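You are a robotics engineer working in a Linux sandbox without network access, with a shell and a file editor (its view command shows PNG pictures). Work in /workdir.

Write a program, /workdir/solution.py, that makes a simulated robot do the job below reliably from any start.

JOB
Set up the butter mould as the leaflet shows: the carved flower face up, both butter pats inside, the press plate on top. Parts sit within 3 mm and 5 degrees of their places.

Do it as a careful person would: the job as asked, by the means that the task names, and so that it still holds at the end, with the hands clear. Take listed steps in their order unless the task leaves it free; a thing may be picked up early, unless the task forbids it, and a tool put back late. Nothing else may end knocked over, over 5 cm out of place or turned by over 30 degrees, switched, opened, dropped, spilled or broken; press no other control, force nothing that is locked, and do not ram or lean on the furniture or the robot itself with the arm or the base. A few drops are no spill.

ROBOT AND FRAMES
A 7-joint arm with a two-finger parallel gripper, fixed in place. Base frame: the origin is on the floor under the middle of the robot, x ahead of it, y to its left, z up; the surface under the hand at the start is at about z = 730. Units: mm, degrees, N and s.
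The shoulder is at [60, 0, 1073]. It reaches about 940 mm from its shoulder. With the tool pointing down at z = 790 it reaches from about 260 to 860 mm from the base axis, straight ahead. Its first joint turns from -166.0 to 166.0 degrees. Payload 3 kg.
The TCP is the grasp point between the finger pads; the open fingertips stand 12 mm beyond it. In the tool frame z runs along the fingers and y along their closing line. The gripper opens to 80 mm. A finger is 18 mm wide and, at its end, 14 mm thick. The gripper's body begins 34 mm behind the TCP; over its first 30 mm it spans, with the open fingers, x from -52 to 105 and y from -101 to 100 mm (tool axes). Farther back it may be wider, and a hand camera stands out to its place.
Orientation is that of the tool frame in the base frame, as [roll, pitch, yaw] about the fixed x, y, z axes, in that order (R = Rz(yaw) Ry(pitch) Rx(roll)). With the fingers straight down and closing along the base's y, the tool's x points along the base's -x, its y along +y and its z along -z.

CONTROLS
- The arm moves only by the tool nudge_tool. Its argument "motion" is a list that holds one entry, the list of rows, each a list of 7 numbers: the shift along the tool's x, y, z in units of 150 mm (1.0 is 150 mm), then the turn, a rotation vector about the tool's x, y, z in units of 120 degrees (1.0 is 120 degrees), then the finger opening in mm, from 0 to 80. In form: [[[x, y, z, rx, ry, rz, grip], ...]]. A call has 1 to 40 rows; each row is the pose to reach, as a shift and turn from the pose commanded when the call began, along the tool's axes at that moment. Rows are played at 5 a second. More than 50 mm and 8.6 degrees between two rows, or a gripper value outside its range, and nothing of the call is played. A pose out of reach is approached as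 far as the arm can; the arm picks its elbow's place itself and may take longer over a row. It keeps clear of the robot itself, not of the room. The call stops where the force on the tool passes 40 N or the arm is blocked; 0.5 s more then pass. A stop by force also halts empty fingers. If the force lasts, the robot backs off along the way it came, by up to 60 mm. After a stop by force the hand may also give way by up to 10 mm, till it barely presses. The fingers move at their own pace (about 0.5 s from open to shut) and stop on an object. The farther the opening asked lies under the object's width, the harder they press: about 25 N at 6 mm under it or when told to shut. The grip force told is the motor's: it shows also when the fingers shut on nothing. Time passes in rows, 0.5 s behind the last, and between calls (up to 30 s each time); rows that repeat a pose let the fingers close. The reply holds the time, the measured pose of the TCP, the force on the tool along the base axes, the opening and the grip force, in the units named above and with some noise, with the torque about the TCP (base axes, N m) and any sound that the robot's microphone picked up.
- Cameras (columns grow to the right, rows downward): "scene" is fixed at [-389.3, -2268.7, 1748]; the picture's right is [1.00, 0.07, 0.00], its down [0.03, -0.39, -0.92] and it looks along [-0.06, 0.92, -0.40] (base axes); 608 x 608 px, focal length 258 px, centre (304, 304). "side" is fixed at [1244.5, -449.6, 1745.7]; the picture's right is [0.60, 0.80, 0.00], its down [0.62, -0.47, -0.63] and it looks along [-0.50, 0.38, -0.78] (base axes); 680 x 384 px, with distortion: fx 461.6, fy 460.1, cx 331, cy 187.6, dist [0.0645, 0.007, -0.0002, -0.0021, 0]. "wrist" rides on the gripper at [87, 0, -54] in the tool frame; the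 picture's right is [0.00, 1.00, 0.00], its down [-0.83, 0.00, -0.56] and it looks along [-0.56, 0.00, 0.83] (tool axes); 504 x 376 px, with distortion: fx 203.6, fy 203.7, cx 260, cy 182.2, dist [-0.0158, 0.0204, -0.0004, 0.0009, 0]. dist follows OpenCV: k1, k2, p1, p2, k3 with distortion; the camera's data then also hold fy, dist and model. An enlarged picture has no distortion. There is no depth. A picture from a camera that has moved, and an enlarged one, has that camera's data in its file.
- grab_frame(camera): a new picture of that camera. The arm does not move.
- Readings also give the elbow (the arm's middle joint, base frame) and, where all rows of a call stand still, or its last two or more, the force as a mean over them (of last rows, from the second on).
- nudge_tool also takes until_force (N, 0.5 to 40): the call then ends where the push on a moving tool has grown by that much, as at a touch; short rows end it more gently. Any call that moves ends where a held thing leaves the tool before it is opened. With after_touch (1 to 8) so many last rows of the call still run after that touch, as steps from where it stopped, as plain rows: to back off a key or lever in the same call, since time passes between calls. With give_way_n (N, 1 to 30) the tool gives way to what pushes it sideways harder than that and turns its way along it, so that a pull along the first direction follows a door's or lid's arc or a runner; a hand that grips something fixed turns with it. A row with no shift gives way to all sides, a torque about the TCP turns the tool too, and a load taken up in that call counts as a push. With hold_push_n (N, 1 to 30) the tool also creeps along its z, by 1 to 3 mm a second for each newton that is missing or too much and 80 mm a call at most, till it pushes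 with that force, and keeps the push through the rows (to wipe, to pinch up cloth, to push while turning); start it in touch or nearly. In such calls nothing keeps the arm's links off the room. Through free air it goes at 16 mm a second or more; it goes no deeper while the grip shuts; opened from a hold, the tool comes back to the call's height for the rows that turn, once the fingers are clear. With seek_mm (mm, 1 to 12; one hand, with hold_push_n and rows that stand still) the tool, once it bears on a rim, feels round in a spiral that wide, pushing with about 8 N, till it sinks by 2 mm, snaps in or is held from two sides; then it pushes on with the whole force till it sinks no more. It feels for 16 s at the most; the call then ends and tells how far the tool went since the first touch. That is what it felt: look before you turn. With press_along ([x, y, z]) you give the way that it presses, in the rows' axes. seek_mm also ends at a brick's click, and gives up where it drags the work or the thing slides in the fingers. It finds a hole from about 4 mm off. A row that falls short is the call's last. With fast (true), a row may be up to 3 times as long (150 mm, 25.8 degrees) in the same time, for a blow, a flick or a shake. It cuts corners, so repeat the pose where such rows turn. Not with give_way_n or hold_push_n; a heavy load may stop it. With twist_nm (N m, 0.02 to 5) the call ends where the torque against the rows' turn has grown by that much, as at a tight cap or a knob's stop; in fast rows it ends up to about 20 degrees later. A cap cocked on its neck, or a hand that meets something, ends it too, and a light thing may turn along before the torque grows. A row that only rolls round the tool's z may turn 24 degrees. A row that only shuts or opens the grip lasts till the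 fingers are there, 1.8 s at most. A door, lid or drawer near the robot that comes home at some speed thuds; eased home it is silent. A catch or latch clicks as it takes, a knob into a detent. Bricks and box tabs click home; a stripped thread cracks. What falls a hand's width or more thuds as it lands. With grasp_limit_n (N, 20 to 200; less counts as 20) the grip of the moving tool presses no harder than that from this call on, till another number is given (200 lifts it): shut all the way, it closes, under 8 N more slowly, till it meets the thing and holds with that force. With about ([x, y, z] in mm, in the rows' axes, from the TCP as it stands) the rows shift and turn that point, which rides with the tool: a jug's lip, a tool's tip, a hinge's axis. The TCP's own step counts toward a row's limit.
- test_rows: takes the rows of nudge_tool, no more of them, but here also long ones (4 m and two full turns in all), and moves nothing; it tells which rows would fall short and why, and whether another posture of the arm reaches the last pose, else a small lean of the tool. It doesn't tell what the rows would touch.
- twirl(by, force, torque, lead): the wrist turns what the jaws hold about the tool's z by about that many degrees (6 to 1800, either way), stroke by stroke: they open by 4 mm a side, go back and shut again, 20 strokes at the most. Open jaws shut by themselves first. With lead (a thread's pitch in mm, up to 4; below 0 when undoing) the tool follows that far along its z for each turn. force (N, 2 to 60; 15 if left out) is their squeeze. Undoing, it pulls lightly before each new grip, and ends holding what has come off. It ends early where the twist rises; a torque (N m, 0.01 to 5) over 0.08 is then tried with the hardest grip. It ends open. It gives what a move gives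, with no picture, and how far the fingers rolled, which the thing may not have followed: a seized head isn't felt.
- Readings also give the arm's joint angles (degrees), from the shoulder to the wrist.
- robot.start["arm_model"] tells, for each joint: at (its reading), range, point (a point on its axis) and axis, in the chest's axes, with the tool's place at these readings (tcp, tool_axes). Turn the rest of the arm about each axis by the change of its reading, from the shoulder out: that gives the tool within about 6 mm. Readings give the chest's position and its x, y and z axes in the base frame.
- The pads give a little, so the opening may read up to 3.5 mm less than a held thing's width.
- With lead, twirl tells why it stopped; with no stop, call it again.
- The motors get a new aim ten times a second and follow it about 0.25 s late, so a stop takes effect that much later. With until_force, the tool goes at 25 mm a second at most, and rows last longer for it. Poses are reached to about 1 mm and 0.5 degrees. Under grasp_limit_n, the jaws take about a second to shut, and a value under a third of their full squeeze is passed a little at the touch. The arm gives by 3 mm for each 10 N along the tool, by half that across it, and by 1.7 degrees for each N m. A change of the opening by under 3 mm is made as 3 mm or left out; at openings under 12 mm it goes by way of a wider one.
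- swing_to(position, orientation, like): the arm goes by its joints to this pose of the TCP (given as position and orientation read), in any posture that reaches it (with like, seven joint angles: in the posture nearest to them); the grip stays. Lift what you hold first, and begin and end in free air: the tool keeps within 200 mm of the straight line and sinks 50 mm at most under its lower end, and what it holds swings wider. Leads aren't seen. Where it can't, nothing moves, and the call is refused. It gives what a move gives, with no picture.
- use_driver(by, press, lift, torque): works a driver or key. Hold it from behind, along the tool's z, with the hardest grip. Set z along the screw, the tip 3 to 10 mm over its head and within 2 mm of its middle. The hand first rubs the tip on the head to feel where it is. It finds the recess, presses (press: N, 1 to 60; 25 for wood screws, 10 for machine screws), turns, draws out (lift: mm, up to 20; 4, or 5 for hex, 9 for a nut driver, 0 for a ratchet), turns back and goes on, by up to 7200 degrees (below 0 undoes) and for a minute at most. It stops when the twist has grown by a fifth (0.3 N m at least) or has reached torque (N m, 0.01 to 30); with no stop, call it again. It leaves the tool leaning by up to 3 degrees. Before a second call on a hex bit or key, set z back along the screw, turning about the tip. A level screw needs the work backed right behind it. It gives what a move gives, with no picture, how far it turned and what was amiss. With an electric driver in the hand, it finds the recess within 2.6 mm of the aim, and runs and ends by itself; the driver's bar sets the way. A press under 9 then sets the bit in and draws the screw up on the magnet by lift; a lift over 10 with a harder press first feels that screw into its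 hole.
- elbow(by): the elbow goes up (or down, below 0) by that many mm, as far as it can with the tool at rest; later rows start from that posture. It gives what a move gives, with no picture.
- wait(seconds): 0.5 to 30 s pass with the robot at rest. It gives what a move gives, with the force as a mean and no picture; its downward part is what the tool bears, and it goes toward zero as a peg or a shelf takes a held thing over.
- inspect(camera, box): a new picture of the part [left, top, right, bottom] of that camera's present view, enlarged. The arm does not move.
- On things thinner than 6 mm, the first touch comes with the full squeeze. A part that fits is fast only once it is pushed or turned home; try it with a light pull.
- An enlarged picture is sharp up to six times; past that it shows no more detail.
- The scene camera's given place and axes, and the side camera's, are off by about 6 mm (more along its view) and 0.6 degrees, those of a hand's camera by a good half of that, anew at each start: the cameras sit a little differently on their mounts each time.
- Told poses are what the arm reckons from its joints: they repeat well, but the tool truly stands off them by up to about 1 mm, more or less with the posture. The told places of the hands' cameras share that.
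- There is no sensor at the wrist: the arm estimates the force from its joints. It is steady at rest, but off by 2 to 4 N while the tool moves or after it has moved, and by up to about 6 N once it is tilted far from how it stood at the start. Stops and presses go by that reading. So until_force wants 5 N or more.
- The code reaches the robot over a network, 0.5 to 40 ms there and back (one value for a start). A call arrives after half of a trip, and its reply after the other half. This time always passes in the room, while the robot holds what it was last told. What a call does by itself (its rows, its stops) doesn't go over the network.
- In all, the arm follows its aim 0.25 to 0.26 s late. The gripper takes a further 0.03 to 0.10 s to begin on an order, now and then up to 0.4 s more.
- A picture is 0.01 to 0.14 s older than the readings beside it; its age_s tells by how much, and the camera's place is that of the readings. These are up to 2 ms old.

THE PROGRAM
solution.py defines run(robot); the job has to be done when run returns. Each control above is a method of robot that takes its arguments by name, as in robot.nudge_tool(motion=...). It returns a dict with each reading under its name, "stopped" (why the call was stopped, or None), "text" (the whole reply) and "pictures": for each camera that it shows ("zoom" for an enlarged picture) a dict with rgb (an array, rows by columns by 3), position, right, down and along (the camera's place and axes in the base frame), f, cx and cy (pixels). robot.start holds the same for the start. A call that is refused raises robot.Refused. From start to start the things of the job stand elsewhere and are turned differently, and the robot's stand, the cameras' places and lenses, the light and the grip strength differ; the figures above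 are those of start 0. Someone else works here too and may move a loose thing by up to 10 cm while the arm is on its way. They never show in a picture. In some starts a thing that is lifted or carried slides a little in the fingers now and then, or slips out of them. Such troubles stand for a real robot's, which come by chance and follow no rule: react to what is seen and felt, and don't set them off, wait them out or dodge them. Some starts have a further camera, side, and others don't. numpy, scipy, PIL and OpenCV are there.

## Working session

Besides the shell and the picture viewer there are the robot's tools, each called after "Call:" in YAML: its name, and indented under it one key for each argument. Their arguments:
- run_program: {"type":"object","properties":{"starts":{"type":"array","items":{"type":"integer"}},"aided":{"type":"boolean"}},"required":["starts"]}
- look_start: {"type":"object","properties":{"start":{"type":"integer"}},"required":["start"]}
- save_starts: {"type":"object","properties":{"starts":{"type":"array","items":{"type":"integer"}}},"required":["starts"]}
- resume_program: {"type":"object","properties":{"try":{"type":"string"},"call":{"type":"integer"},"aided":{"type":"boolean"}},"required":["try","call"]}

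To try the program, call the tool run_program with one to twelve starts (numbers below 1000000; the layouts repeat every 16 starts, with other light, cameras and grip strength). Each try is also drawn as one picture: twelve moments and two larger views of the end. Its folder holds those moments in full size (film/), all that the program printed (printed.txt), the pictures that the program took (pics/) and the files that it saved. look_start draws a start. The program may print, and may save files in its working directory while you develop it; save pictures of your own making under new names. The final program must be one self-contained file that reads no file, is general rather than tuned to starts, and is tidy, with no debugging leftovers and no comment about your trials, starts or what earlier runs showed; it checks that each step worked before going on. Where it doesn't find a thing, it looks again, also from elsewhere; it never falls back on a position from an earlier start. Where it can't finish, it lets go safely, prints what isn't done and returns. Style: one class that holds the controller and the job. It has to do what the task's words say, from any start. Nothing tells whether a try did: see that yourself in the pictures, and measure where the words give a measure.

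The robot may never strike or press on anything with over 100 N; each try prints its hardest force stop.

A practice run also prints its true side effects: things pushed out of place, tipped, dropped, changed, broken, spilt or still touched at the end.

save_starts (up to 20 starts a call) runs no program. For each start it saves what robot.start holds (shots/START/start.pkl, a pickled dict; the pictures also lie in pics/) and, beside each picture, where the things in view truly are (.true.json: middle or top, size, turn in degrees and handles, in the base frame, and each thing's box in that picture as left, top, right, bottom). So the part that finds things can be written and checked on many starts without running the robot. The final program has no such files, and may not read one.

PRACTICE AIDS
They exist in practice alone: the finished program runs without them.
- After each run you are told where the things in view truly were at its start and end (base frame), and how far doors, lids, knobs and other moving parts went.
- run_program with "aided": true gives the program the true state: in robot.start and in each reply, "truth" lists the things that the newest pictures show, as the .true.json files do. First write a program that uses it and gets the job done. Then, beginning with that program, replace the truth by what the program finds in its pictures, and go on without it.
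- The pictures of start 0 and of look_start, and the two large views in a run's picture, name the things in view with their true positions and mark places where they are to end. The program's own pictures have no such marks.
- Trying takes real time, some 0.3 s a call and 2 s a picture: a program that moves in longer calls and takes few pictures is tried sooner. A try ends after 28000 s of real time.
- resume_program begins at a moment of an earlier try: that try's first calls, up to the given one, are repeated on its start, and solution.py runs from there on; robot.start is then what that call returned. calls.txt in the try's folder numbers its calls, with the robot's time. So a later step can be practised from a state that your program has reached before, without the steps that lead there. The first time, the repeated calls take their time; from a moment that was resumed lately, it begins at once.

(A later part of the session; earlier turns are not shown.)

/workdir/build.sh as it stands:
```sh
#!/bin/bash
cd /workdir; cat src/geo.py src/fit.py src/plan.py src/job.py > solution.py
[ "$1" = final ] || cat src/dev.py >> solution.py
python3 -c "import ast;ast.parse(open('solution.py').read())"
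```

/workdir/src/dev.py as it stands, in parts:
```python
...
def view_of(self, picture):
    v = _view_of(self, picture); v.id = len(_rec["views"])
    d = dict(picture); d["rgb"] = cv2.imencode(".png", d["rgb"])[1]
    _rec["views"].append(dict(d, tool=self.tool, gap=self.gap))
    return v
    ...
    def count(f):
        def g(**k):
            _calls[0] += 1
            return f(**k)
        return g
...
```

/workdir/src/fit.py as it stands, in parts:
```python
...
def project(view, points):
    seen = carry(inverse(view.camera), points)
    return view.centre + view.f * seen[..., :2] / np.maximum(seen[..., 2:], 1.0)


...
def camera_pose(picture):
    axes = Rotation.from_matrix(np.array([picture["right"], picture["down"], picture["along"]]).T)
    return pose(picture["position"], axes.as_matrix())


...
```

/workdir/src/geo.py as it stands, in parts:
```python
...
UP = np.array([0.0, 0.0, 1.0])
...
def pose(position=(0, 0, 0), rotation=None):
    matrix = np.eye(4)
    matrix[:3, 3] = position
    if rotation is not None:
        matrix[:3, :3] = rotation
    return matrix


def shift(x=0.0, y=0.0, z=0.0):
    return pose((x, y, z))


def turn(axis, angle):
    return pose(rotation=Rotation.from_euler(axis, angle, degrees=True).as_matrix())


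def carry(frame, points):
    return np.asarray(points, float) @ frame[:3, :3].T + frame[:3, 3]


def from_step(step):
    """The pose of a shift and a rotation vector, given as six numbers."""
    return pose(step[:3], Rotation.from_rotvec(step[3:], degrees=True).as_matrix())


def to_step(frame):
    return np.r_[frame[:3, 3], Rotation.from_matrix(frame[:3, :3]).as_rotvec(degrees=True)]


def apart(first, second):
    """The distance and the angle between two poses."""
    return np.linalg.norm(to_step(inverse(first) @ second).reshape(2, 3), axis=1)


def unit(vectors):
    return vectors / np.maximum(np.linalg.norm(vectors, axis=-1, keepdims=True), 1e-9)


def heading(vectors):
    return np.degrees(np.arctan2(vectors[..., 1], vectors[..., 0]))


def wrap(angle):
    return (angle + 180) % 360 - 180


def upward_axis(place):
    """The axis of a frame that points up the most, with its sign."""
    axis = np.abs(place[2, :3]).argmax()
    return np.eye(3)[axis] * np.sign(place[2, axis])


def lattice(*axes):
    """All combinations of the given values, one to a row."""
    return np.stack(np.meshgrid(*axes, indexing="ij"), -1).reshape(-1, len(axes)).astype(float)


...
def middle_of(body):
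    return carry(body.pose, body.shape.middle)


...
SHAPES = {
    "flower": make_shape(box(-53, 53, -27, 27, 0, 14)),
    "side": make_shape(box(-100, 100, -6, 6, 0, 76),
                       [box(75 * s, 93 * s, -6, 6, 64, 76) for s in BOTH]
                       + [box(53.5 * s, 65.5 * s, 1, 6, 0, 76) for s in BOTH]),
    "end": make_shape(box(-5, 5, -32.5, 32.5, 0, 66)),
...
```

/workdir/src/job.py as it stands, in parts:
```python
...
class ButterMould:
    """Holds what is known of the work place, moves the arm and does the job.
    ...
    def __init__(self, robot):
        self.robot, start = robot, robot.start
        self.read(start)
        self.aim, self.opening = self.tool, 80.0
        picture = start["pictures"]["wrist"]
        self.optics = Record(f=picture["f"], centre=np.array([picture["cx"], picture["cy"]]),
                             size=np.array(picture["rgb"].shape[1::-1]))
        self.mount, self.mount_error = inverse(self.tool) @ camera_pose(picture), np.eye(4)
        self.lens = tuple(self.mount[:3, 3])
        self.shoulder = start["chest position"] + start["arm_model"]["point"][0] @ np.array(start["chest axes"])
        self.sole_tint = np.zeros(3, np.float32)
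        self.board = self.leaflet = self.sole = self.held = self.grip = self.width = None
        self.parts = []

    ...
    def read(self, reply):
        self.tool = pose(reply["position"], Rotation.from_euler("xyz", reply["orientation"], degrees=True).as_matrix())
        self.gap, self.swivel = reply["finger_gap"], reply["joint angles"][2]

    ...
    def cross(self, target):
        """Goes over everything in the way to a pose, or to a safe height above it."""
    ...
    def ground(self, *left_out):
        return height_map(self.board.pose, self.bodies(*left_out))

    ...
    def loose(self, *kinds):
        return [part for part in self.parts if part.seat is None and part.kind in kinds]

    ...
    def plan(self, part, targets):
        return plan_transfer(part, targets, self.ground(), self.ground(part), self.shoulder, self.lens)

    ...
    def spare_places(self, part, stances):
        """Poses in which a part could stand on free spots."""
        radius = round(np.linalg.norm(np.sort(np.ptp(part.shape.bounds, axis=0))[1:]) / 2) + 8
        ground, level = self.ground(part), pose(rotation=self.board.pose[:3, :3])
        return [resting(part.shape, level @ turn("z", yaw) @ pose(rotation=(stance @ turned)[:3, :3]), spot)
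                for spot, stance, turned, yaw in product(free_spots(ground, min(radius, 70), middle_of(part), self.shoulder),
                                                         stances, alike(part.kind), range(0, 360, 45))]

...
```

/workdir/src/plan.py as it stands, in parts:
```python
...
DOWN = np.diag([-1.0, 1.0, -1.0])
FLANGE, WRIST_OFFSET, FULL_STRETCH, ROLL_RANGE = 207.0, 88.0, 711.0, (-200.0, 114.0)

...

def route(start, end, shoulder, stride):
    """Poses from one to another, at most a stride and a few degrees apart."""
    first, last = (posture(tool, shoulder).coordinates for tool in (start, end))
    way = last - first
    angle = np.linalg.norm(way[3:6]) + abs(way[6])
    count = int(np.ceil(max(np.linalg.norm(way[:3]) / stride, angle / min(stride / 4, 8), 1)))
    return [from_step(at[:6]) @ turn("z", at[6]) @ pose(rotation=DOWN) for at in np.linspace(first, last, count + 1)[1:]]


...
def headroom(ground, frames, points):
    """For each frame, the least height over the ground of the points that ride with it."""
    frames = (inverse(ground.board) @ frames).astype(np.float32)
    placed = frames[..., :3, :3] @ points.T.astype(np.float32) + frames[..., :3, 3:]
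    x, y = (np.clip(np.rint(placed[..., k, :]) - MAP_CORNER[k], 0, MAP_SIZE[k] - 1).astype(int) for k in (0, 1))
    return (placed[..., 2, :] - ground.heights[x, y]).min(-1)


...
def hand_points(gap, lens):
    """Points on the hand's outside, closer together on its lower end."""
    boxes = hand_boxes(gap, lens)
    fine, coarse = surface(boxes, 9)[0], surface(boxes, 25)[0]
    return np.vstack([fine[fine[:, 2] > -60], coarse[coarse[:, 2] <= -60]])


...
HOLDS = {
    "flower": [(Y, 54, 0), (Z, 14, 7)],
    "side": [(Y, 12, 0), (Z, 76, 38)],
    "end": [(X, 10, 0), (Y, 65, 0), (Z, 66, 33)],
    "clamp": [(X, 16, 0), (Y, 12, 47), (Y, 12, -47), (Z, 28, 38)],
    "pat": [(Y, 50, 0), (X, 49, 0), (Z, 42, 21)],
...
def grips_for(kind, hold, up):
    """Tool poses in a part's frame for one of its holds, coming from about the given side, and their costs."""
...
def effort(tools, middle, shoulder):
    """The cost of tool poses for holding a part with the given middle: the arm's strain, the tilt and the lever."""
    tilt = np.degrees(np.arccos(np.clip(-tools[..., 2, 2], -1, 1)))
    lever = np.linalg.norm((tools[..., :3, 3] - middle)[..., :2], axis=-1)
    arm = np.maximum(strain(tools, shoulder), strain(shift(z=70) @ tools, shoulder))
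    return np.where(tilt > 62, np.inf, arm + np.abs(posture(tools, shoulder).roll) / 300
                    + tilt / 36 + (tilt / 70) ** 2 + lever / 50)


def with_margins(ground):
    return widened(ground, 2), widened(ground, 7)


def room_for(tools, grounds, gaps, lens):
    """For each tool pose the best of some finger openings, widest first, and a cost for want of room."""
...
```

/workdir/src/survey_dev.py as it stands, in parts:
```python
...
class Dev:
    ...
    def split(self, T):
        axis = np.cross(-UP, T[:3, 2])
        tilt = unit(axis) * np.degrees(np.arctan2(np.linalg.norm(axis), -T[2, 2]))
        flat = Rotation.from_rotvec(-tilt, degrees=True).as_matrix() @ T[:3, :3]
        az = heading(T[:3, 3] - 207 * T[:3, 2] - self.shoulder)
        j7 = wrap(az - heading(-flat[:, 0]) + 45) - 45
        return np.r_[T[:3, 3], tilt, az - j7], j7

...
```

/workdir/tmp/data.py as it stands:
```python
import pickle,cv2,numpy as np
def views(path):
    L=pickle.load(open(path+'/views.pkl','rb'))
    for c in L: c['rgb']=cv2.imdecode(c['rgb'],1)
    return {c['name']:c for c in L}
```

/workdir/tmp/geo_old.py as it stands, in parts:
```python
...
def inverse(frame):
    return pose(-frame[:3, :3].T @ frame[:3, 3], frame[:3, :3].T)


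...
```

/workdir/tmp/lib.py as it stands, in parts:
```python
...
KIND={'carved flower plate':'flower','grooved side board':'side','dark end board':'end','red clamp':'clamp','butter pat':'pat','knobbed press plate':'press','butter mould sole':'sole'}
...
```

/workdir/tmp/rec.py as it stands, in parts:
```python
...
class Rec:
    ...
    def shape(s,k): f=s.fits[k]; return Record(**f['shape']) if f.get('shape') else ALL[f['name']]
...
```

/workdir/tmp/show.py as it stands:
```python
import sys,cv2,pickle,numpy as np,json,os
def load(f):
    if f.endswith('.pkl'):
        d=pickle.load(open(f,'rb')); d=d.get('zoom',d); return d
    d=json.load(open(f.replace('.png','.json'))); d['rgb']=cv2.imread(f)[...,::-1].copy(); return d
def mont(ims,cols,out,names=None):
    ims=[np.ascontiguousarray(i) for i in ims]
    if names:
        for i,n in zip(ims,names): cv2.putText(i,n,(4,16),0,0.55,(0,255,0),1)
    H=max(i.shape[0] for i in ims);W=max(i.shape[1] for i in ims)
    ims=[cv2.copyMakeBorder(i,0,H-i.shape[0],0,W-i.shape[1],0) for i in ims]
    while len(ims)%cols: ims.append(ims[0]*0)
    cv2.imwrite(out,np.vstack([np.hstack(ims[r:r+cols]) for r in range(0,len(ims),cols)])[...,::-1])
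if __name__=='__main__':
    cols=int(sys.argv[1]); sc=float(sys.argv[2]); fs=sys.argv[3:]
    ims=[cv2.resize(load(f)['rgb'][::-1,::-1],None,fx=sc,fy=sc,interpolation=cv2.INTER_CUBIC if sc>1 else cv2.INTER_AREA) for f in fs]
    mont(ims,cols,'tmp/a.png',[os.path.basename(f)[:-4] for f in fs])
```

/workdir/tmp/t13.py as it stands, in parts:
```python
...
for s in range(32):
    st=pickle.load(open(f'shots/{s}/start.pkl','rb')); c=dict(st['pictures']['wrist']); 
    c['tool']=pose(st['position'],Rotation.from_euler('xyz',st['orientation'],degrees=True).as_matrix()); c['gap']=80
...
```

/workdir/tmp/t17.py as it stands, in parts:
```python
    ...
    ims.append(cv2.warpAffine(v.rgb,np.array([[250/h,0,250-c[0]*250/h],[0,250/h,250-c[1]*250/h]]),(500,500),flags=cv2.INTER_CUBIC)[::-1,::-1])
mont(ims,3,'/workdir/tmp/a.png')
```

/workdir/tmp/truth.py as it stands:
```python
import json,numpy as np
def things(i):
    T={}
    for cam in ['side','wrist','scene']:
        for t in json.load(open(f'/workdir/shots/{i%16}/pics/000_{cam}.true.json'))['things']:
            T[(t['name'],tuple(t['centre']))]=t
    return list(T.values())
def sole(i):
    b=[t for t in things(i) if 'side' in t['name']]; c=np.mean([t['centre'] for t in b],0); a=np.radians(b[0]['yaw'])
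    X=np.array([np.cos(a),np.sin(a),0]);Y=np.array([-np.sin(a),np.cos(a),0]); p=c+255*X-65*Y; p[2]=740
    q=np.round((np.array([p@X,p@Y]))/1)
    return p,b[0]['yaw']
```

View /workdir/runs/017_start10/film.png

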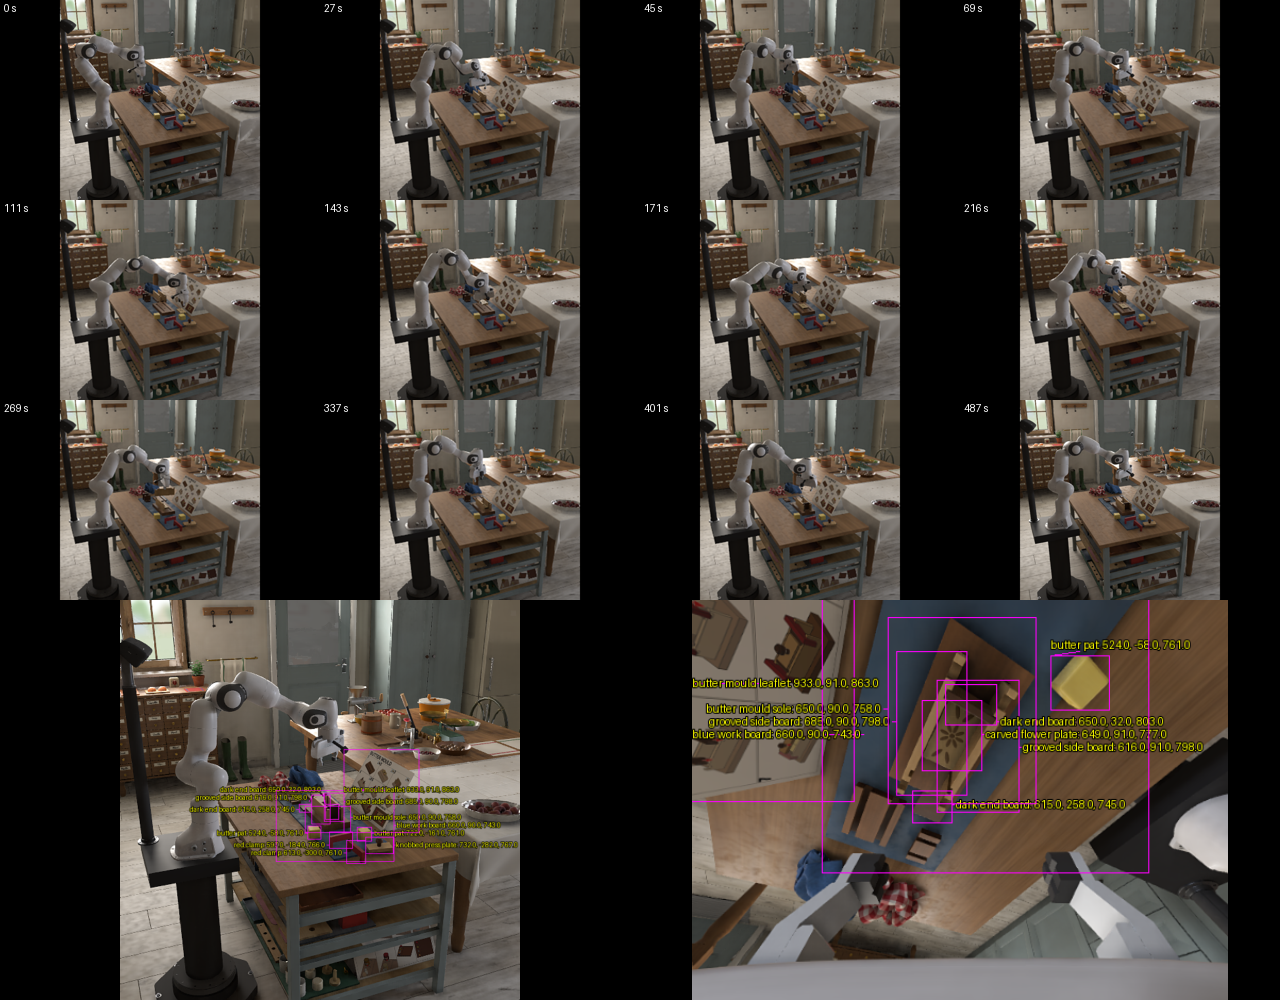

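```bash
cd /workdir && grep -B9 -A1 "^! insert" runs/017_start10/log.txt | grep -v fit# | cut -c1-260; echo; grep -A14 "^< pick gap=11.7" runs/017_start10/log.txt | cut -c1-220; grep -h "^< plan" runs/017_start10/log.txt | cut -c1-200 | head -30
```

```text
< plan cost=0.53 grip=[  0.   0.  64.   0.   0. 180.] w=12 open=36.0 rel=24 target=[  0. -34.  20.  -0.  -0.   0.]
    play 4 [-254.16   93.08  133.29] err [0.36 0.32 0.41] gap=35.7 g=0.0 F=[-0.1, 2.4, 0.2] str=677 J=[16, 54, 17, 66, -16, 62, -56] 
    play 13 u [-255.22   93.86   66.49] err [-1.16 -0.05 -0.23] gap=35.7 g=0.0 F=[0.5, 1.9, 0.9] str=679 J=[17, 60, 16, 65, -17, 56, -56] 
    play 4 [-254.22   94.25   66.39] err [ 0.19 -0.43 -0.06] gap=12.0 g=30.1 F=[0.5, 1.3, 0.4] str=679 J=[16, 61, 16, 65, -17, 57, -56] 
    play 5 [-254.11   93.86   84.49] err [ 0.23  0.1  -0.14] gap=12.0 g=29.8 F=[1.4, 0.5, -3.8] str=678 J=[16, 59, 16, 66, -17, 58, -56] 
< pick gap=12.0 at [742.55 344.38 742.87  -0.04  -0.03 -89.86]
> insert  1 t=175 call=98 cpu=32
    play 16 [-254.15   94.19  144.39] err [-254.19 -130.67   16.48] gap=3.4 g=0.1 F=[0.9, 0.6, -1.2] str=677 J=[16, 53, 17, 66, -16, 62, -56] stopped in row 4: the held thing left the tool; the commande
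! insert: RuntimeError('the side board slipped out of the fingers')
! advance: RuntimeError('the side board slipped out of the fingers')
--
< plan cost=0.19 grip=[ 0.  0. 54.  0.  0. 90.] w=10 open=34.0 rel=22 target=[59.5  0.  30.   0.   0.  -0. ]
    play 4 [-317.82  -64.85  123.55] err [0.25 0.09 0.  ] gap=34.0 g=0.0 F=[1.2, 0.9, -0.2] str=573 J=[37, 34, 1, 102, 0, 44, 38] 
    play 13 u [-317.28  -63.86   54.86] err [ 0.46 -0.62  0.36] gap=34.0 g=0.1 F=[1.2, 1.6, -0.1] str=579 J=[37, 42, 1, 100, -1, 38, 38] 
    play 4 [-317.78  -64.05   55.15] err [ 0.52  0.07 -0.05] gap=10.0 g=27.8 F=[1.1, 1.4, -1.0] str=579 J=[37, 42, 1, 100, -1, 38, 38] 
    play 5 [-317.49  -63.11   72.96] err [-0.64 -0.26  0.17] gap=10.0 g=27.9 F=[0.1, 1.0, -3.3] str=578 J=[37, 40, 1, 100, -1, 40, 38] 
< pick gap=10.0 at [585.15 407.03 742.76   0.     0.01 -89.66]
> insert  0 t=313 call=178 cpu=44
    play 20 [-86.38 -21.71 171.99] err [ 25.8  145.88   1.84] gap=2.2 g=0.1 F=[0.8, 2.0, 0.4] str=523 J=[22, 21, -5, 114, 4, 49, 14] stopped in row 14: the held thing left the tool; the command
! insert: RuntimeError('the end board slipped out of the fingers')
! advance: RuntimeError('the end board slipped out of the fingers')

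< pick gap=11.7 at [743.09 344.54 742.85  -0.05  -0.02 -89.85]
> insert  0 t=264 call=152 cpu=40
    play 20 [-114.26   61.88  178.85] err [ 0.25  0.64 -0.6 ] gap=11.7 g=25.2 F=[-0.2, 3.1, -3.2] str=598 J=[21, 33, -4, 94, 3, 53, 25] 
    play 13 [ -0.13  36.37 178.17] err [ 0.31  0.01 -0.3 ] gap=11.7 g=25.1 F=[1.9, 2.2, -1.2] str=549 J=[27, 26, -20, 108, 11, 48, 91] 
      fit#114 side v [41] [  -0.15   35.86  114.      1.1     0.02 -179.63] d [ 0.18  0.43 -0.17 -0.08  0.56  0.22] s=0.60 e=0.34 n=98
      fit#115 side v [41] [  -0.74   36.8    99.43   -2.11    0.   -179.48] d [  0.8   -0.53 -14.74  -0.08  -1.49   0.36] s=0.88 e=0.24 n=113
      fit#116 mould v [41] d [ 1.06  0.09  0.07  0.09  0.15 -0.  ] s=0.93 e=0.45 n=428
< see_work seat [ -0.  34.  20.  -0.   0. 180.] grip [  1.25   0.42  78.73   2.33  -0.12 179.62]
    play 8 u [ -0.94  36.38 130.83] err [-0.31  0.3  -0.09] gap=11.7 g=24.7 F=[0.4, 1.1, -0.7] str=545 J=[28, 31, -21, 108, 14, 43, 90] 
      fit#117 side v [42] [  1.01  36.49  51.45   0.03   0.16 179.94] d [-1.17  0.3  -0.63  0.09  0.32 -0.07] s=0.96 e=0.15 n=111
      fit#118 side v [42] [  1.7   36.47  51.04  -0.39   0.16 179.94] d [-1.87  0.31 -1.03  0.09  0.59 -0.07] s=0.97 e=0.15 n=113
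      fit#119 mould v [42] d [0.01 0.14 0.2  0.08 0.13 0.01] s=0.90 e=0.38 n=369
< see_work seat [  0.  34.  20.  -0.   0. 180.] grip [  1.98   0.25  79.38   1.83   0.02 179.7 ]
    play 3 u [ -1.77  36.31 115.7 ] err [-0.22  0.06 -0.32] gap=11.7 g=25.3 F=[-0.1, 0.4, -0.5] str=545 J=[27, 33, -20, 108, 15, 42, 89] 
      fit#120 side v [43] [ -0.05  36.42  36.08  -0.01   0.27 179.97] d [ 0.22  0.   -0.24  0.08  0.04  0.04] s=0.97 e=0.14 n=112
< plan none
< plan none
< plan cost=3.01 grip=[-7.  0. 14.  0.  0.  0.] w=54 open=78.0 rel=66 target=[  0.   0.  30.  -0.   0. 180.]
< plan cost=3.00 grip=[-7.  0. 14.  0.  0.  0.] w=54 open=78.0 rel=66 target=[  0.   0.  30.  -0.   0. 180.]
< plan cost=1.06 grip=[  0.   0.  64.   0.   0. 180.] w=12 open=36.0 rel=24 target=[ -0.  34.  20.  -0.   0. 180.]
< plan cost=0.54 grip=[  0.   0.  64.   0.   0. 180.] w=12 open=36.0 rel=24 target=[  0. -34.  20.  -0.  -0.   0.]
< plan cost=1.15 grip=[  0.   0.  67.   0.   0. 180.] w=12 open=36.0 rel=24 target=[ -0.  34.  20.  -0.   0. 180.]
< plan cost=0.62 grip=[  0.   0.  67.   0.   0. 180.] w=12 open=36.0 rel=24 target=[  0. -34.  20.  -0.  -0.   0.]
< plan cost=0.53 grip=[  0.   0.  64.   0.   0. 180.] w=12 open=36.0 rel=24 target=[  0. -34.  20.  -0.  -0.   0.]
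< plan cost=1.10 grip=[  0.    0.   65.5   0.    0.  180. ] w=12 open=36.0 rel=24 target=[  0.  34.  20.  -0.   0. 180.]
< plan cost=0.57 grip=[  0.    0.   65.5   0.    0.  180. ] w=12 open=36.0 rel=24 target=[  0. -34.  20.   0.  -0.   0.]
< plan cost=1.07 grip=[  0.   0.  64.   0.   0. 180.] w=12 open=36.0 rel=24 target=[  0.  34.  20.  -0.   0. 180.]
< plan cost=0.54 grip=[  0.   0.  64.   0.   0. 180.] w=12 open=36.0 rel=24 target=[  0. -34.  20.   0.  -0.   0.]
< plan cost=0.61 grip=[  0.   0.  67.   0.   0. 180.] w=12 open=36.0 rel=24 target=[  0. -34.  20.   0.  -0.   0.]
< plan cost=1.08 grip=[  0.   0.  64.   0.   0. 180.] w=12 open=36.0 rel=24 target=[  0.  34.  20.  -0.   0. 180.]
< plan cost=1.07 grip=[  0.   0.  64.   0.   0. 180.] w=12 open=36.0 rel=24 target=[  0.  34.  20.  -0.   0. 180.]
< plan cost=0.22 grip=[ 0.  0. 54.  0.  0. 90.] w=10 open=34.0 rel=22 target=[59.5  0.  30.   0.   0.  -0. ]
< plan cost=0.25 grip=[ 0.  0. 54.  0.  0. 90.] w=10 open=34.0 rel=22 target=[-59.5   0.   30.    0.    0.   -0. ]
< plan cost=0.19 grip=[ 0.  0. 54.  0.  0. 90.] w=10 open=34.0 rel=22 target=[59.5  0.  30.   0.   0.  -0. ]
< plan cost=0.23 grip=[ 0.  0. 54.  0.  0. 90.] w=10 open=34.0 rel=22 target=[-59.5   0.   30.    0.    0.   -0. ]
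< plan cost=0.19 grip=[ 0.  0. 54.  0.  0. 90.] w=10 open=34.0 rel=22 target=[59.5  0.  30.   0.   0.  -0. ]
< plan cost=0.19 grip=[ 0.  0. 54.  0.  0. 90.] w=10 open=34.0 rel=22 target=[59.5  0.  30.  -0.   0.  -0. ]
< plan cost=0.23 grip=[ 0.  0. 54.  0.  0. 90.] w=10 open=34.0 rel=22 target=[-59.5   0.   30.   -0.    0.   -0. ]
< plan cost=0.18 grip=[ 0.  0. 54.  0.  0. 90.] w=10 open=34.0 rel=22 target=[59.5  0.  30.  -0.   0.  -0. ]
< plan none
< plan none
< plan none
< plan none
< plan none
< plan none
```

```bash
cd /workdir && cat > tmp/st.py <<'E'
exec(open('/workdir/tmp/rec.py').read().split("if __name__")[0])
exec(compile(open('/workdir/src/job.py').read(),'/workdir/src/job.py','exec'))
def state(run,call=None):
    b=Rec(run); S=b.d['states']; call=max(S) if call is None else call
    J=ButterMould.__new__(ButterMould); vars(J).update(pickle.loads(S[call]))
    for p in J.parts: p.shape=SHAPES[p.kind]
    return b,J
E
cat > tmp/t19.py <<'E'
from st import *
b,J=state('017_start10'); M=J.sole.pose
part=J.loose('end')[0]; print(to_step(inverse(M)@pose(middle_of(part))), inverse(M)[:3,:3]@part.pose[:3,:3])
T=J.spare_places(part,[np.eye(4)]); print(len(T), {tuple(np.rint(carry(inverse(M)@t,part.shape.middle))) for t in T})
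before=with_margins(J.ground())
up=upward_axis(part.pose)
for hold in (1,2):
  for side in (tuple(up),(0,0,1.),(0,0,-1.),(0,1.,0),(0,-1.,0)):
    if abs(np.dot(side,HOLDS['end'][hold][0]))>.5: continue
    g,c=grips_for('end',hold,side); tools=part.pose@g
    e=effort(tools,middle_of(part),J.shoulder); gaps,x=room_for(tools,before,np.minimum(HOLDS['end'][hold][1]+np.r_[24,14,8],80),J.lens)
    ok=np.isfinite(e+x); tilt=np.degrees(np.arccos(-tools[:,2,2]))
    print(hold,side,len(g),np.isfinite(e).sum(),np.isfinite(x).sum(),ok.sum(),sorted(set(np.rint(tilt[ok]))), 'best head',headroom(before[0],tools,hand_points(73,J.lens)).max())
E
python3 tmp/t19.py
```

```text
[-167.18  -35.58    5.4     0.29   -0.07   89.89] [[-0.02 -0.01 -1.  ]
 [-0.   -1.    0.01]
 [-1.    0.    0.02]]
160 {(np.float64(-180.0), np.float64(-60.0), np.float64(33.0)), (np.float64(-150.0), np.float64(-200.0), np.float64(22.0)), (np.float64(-330.0), np.float64(-240.0), np.float64(22.0)), (np.float64(180.0), np.float64(-40.0), np.float64(32.0)), (np.float64(-240.0), np.float64(-200.0), np.float64(22.0))}
1 (np.float64(-1.0), np.float64(-0.0), np.float64(-0.0)) 2714 2005 2 0 [] best head 1.4216394
1 (0, 0, 1.0) 466 69 0 0 [] best head -9.288624
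1 (0, 0, -1.0) 466 138 0 0 [] best head -70.43837
2 (np.float64(-1.0), np.float64(-0.0), np.float64(-0.0)) 2694 2390 0 0 [] best head -28.675144
2 (0, 1.0, 0) 466 138 0 0 [] best head -35.10958
2 (0, -1.0, 0) 466 64 0 0 [] best head -44.508545
```

```bash
cd /workdir && cat > tmp/t20.py <<'E'
from lib import *
ims=[]
for s in range(16):
    st=pickle.load(open(f'shots/{s}/start.pkl','rb')); c=st['pictures']['wrist']
    p,a=truesole(s); B=pose(p)@turn('z',a)@shift(y=10)
    v=Record(camera=camera_pose(c),f=c['f'],centre=np.array([c['cx'],c['cy']])); im=c['rgb'].copy()
    for y,col in ((-140,(0,255,0)),(-250,(255,255,0)),(-350,(255,0,255)),(-450,(0,255,255))):
        P=carry(B,lattice(range(-500,601,20),[y],[-10]))
        P=P[carry(inverse(v.camera),P)[:,2]>30]
        for q in project(v,P): cv2.circle(im,tuple(int(x) for x in q),2,col,-1)
    im=np.ascontiguousarray(im[::-1,::-1]); cv2.putText(im,str(s),(5,30),0,1,(255,255,255),2); ims.append(im)
    print(s,p,a,'robot in board frame',carry(inverse(B),[0,0,0])[:2],[(t['name'],np.rint(carry(inverse(B),t['centre']))[:2].tolist()) for t in things(s) if 735<t['centre'][2]<900 and t['name'] not in KIND and abs(carry(inverse(B),t['centre'])[:2]).max()<750 and 'mould' not in t['name'] and 'work' not in t['name']])
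mont(ims,4,'tmp/a.png')
E
python3 tmp/t20.py
```

```text
0 [750.  40. 740.] -90.0 robot in board frame [  40. -760.] []
1 [431.35 558.73 740.  ] -45.0 robot in board frame [  90.07 -710.09] []
2 [650.  40. 740.] -90.0 robot in board frame [  40. -660.] []
3 [466.85 523.23 740.  ] -45.0 robot in board frame [  39.86 -710.09] []
4 [750. 140. 740.] -90.0 robot in board frame [ 140. -760.] []
5 [650. -10. 740.] -90.0 robot in board frame [ -10. -660.] []
6 [650. 190. 740.] -90.0 robot in board frame [ 190. -660.] []
7 [650. 140. 740.] -90.0 robot in board frame [ 140. -660.] []
8 [430.85 558.73 740.  ] -45.0 robot in board frame [  90.42 -709.74] []
9 [650.  40. 740.] -90.0 robot in board frame [  40. -660.] []
10 [650.  90. 740.] -90.0 robot in board frame [  90. -660.] []
11 [466.35 523.23 740.  ] -45.0 robot in board frame [  40.22 -709.74] []
12 [650.  90. 740.] -90.0 robot in board frame [  90. -660.] []
13 [650.  90. 740.] -90.0 robot in board frame [  90. -660.] []
14 [395.85 593.73 740.  ] -45.0 robot in board frame [ 139.92 -709.74] []
15 [650. 140. 740.] -90.0 robot in board frame [ 140. -660.] []
```

View /workdir/tmp/a.png

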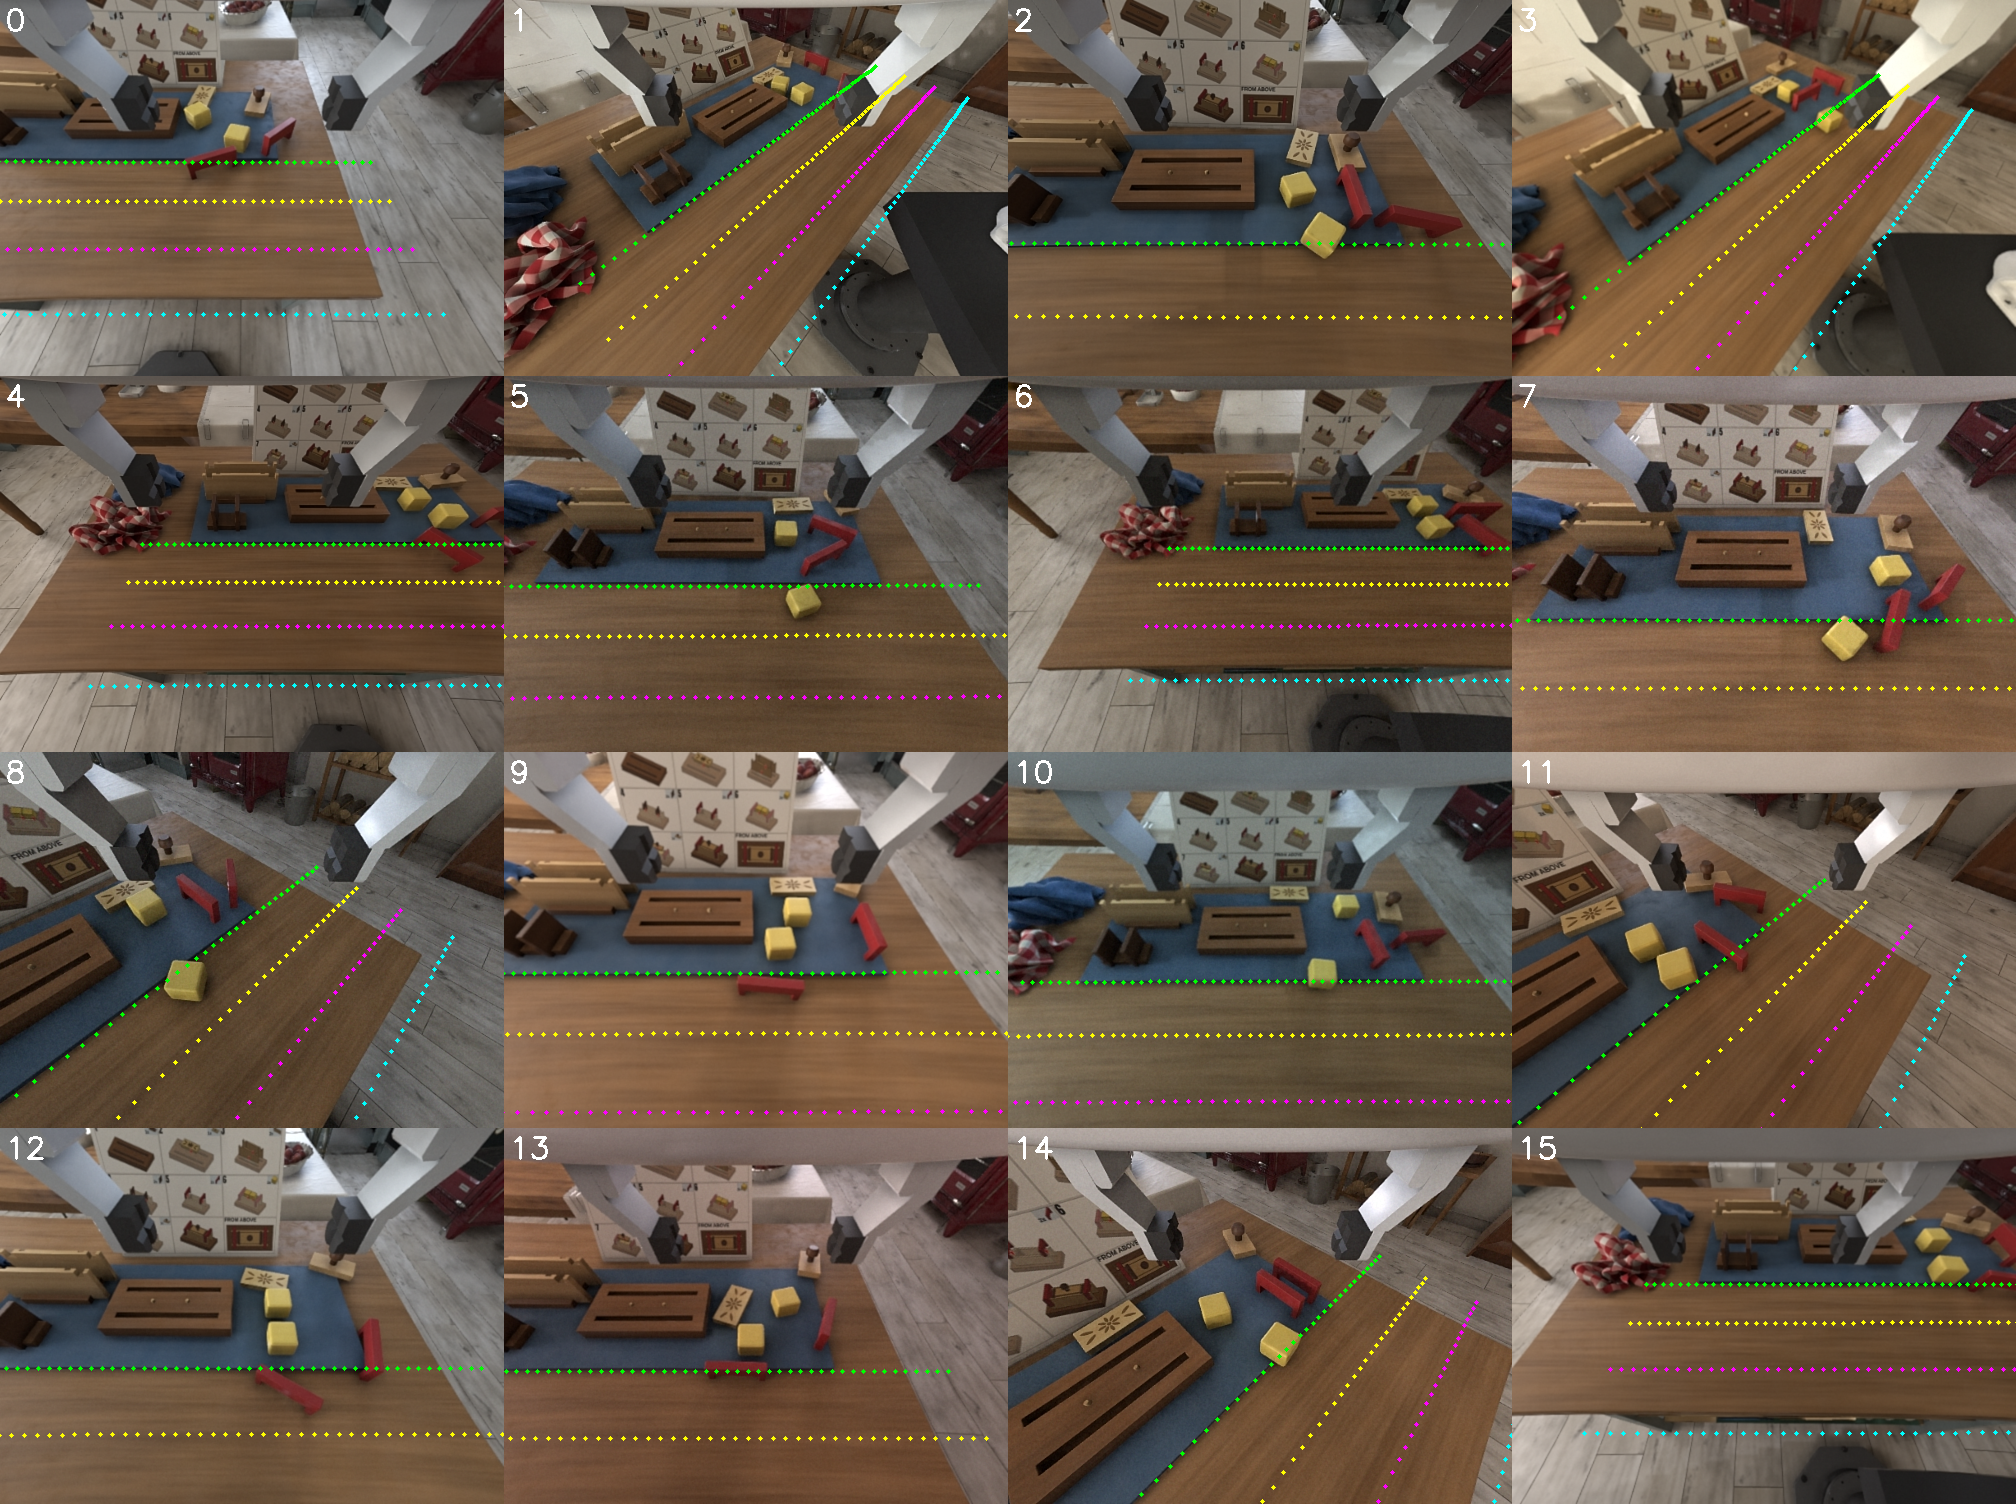

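```bash
cd /workdir && cp -r src old/src_v2 && python3 - <<'E'
def sub(f,a,b,n=1):
    s=open(f).read(); assert s.count(a)>=1,(f,a); open(f,'w').write(s.replace(a,b) if n==0 else s.replace(a,b,n))
def between(f,a,b,new):
    s=open(f).read(); i=s.index(a); j=s.index(b,i); open(f,'w').write(s[:i]+new+s[j:])
between('src/plan.py','FLANGE, WRIST_OFFSET','def route','''UPPER_ARM, FOREARM, FOREARM_KINK, WRIST_OFFSET, FLANGE = 326.6, 392.8, 12.1, 88.0, 207.0
FULL_STRETCH, ROLL_RANGE = 711.0, (-200.0, 114.0)


def posture(tools, shoulder):
    """How the arm stands for tool poses, with its elbow up.

    Gives the distance from shoulder to wrist, the sines of the wrist's bend in the arm's plane and out of it,
    the last joint's angle, and coordinates to move by: position, tilt, and a yaw that never jumps.
    """
    axis = tools[..., :3, 2]
    wrist = hub = tools[..., :3, 3] - FLANGE * axis - shoulder
    for _ in range(4):
        stretch, ahead = np.sqrt(dot(wrist, wrist)), unit(wrist * [1, 1, 0])
        corner = np.arccos(np.clip((FOREARM ** 2 + stretch ** 2 - UPPER_ARM ** 2) / (2 * FOREARM * stretch), -1, 1))
        climb = np.arcsin(wrist[..., 2:] / stretch) - corner - np.radians(FOREARM_KINK)
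        hinge, left = np.cross(np.cos(climb) * ahead + np.sin(climb) * UP, axis), np.cross(UP, ahead)
        bend = dot(hinge, left)
        outward = unit(np.cross(axis, hinge + np.maximum(0.15 - bend, 0) * left))
        wrist = hub - WRIST_OFFSET * outward
    roll = wrap(heading((-outward[..., None, :] @ tools[..., :3, :3])[..., 0, :] * [1, -1, 0]) + 45) - 45
    tilt = unit(np.cross(-UP, axis)) * np.degrees(np.arccos(np.clip(-axis[..., 2:], -1, 1)))
    front = heading(Rotation.from_rotvec(-tilt, degrees=True).apply(-tools[..., :3, 0]))
    yaw = heading(hub) - roll
    coordinates = np.concatenate([tools[..., :3, 3], tilt, (yaw + wrap(front - yaw))[..., None]], -1)
    return Record(coordinates=coordinates, roll=roll, stretch=np.linalg.norm(wrist, axis=-1), bend=bend[..., 0],
                  skew=np.abs(dot(axis, left))[..., 0])


def strain(tools, shoulder):
    """A cost that grows near the arm's limits and is infinite past them."""
    arm = posture(tools, shoulder)
    spare = np.array([(arm.roll - ROLL_RANGE[0]) / 30, (ROLL_RANGE[1] - arm.roll) / 30,
                      (FULL_STRETCH - arm.stretch) / 15, (arm.stretch - 230) / 50,
                      (arm.bend + np.maximum(0.3 - 3 * arm.skew, -0.1)) / 0.25])
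    return np.where(spare.min(0) < 0, np.inf, 1.3 * np.maximum(1 - spare, 0).sum(0) + np.abs(arm.roll) / 300)


''')
sub('src/plan.py','''arm + np.abs(posture(tools, shoulder).roll) / 300
                    + tilt / 36''','''arm + tilt / 36''')
sub('src/geo.py','''def heading(''','''def dot(first, second):
    return (first * second).sum(-1, keepdims=True)


def heading(''')
sub('src/dev.py','tool=self.tool, gap=self.gap)','tool=self.tool, gap=self.gap, joints=self.reply["joint angles"])')
E
cat > tmp/t21.py <<'E'
from lib import *
st=pickle.load(open('shots/0/start.pkl','rb')); am=st['arm_model']; ch=np.array(st['chest position'])
def fk(q):
    T=np.eye(4)
    for p,a,q0,qq in zip(am['point'],am['axis'],am['at'],q):
        T=T@pose(p)@from_step(np.r_[0,0,0,np.array(a)*(qq-q0)])@pose(-np.array(p))
    return pose(ch)@T@pose(am['tcp'],Rotation.from_matrix(np.array(am['tool_axes']).T).as_matrix())
print(am['range'],fk(st['joint angles'])[:3,3],st['position'])
sh=ch+am['point'][0]; print(sh)
for q in ([0,33,0,120,0,27,-26],[20,33,0,120,60,50,-26],[20,33,0,120,-80,60,100],[20,50,0,80,40,90,-190],[0,20,0,140,0,-15,40],[0,30,0,120,75,30,-100]):
    T=fk(q); p=posture(T,sh); print(q,T[:3,3],'tilt %.0f'%np.degrees(np.arccos(-T[2,2])),'roll %.0f str %.0f bend %.2f (%.2f) skew %.2f'%(p.roll,p.stretch,p.bend,np.sin(np.radians(q[5]))*np.cos(np.radians(q[4])),p.skew),p.coordinates[3:],strain(T,sh), apart(route(T,T,sh,10)[-1],T))
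E
python3 tmp/t21.py
```

```text
[[-164.0, 164.0], [-99.0, 99.0], [-164.0, 164.0], [6.0, 174.0], [-164.0, 164.0], [-33.0, 179.0], [-209.0, 119.0]] [ 373.95 -261.24 1031.59] [374.3, -261.3, 1031.4]
[  59.9    0.  1073. ]
[0, 33, 0, 120, 0, 27, -26] [636.98  -0.13 781.3 ] tilt 0 roll -26 str 496 bend 0.45 (0.45) skew 0.00 [ 0.    0.01 -0.   25.98] 0.08666991118029416 [0. 0.]
[20, 33, 0, 120, 60, 50, -26] [532.12 265.8  786.55] tilt 42 roll -26 str 496 bend 0.38 (0.38) skew 0.66 [38.02 17.14 -0.   -3.53] 0.08664560717859918 [0. 0.]
[20, 33, 0, 120, -80, 60, 100] [622.17  62.72 817.58] tilt 59 roll 100 str 496 bend 0.15 (0.15) skew 0.85 [-53.01 -26.09   0.   -15.2 ] 2.061439203018357 [0. 0.]
[20, 50, 0, 80, 40, 90, -190] [585.48 332.71 851.18] tilt 54 roll -190 str 644 bend 0.77 (0.77) skew 0.64 [ 29.1   45.58  -0.   194.89] 1.501835647474584 [0. 0.]
[0, 20, 0, 140, 0, -15, 40] [645.16  -0.19 889.93] tilt 35 roll 40 str 400 bend -0.26 (-0.26) skew 0.00 [ -0.   -34.99   0.   -40.02] 1.217074589361821 [0. 0.]
[0, 30, 0, 120, 75, 30, -100] [658.22  26.32 817.14] tilt 35 roll -98 str 494 bend 0.12 (0.13) skew 0.48 [ 29.52 -19.61   0.    32.77] 1.498250614135959 [0. 0.]
```

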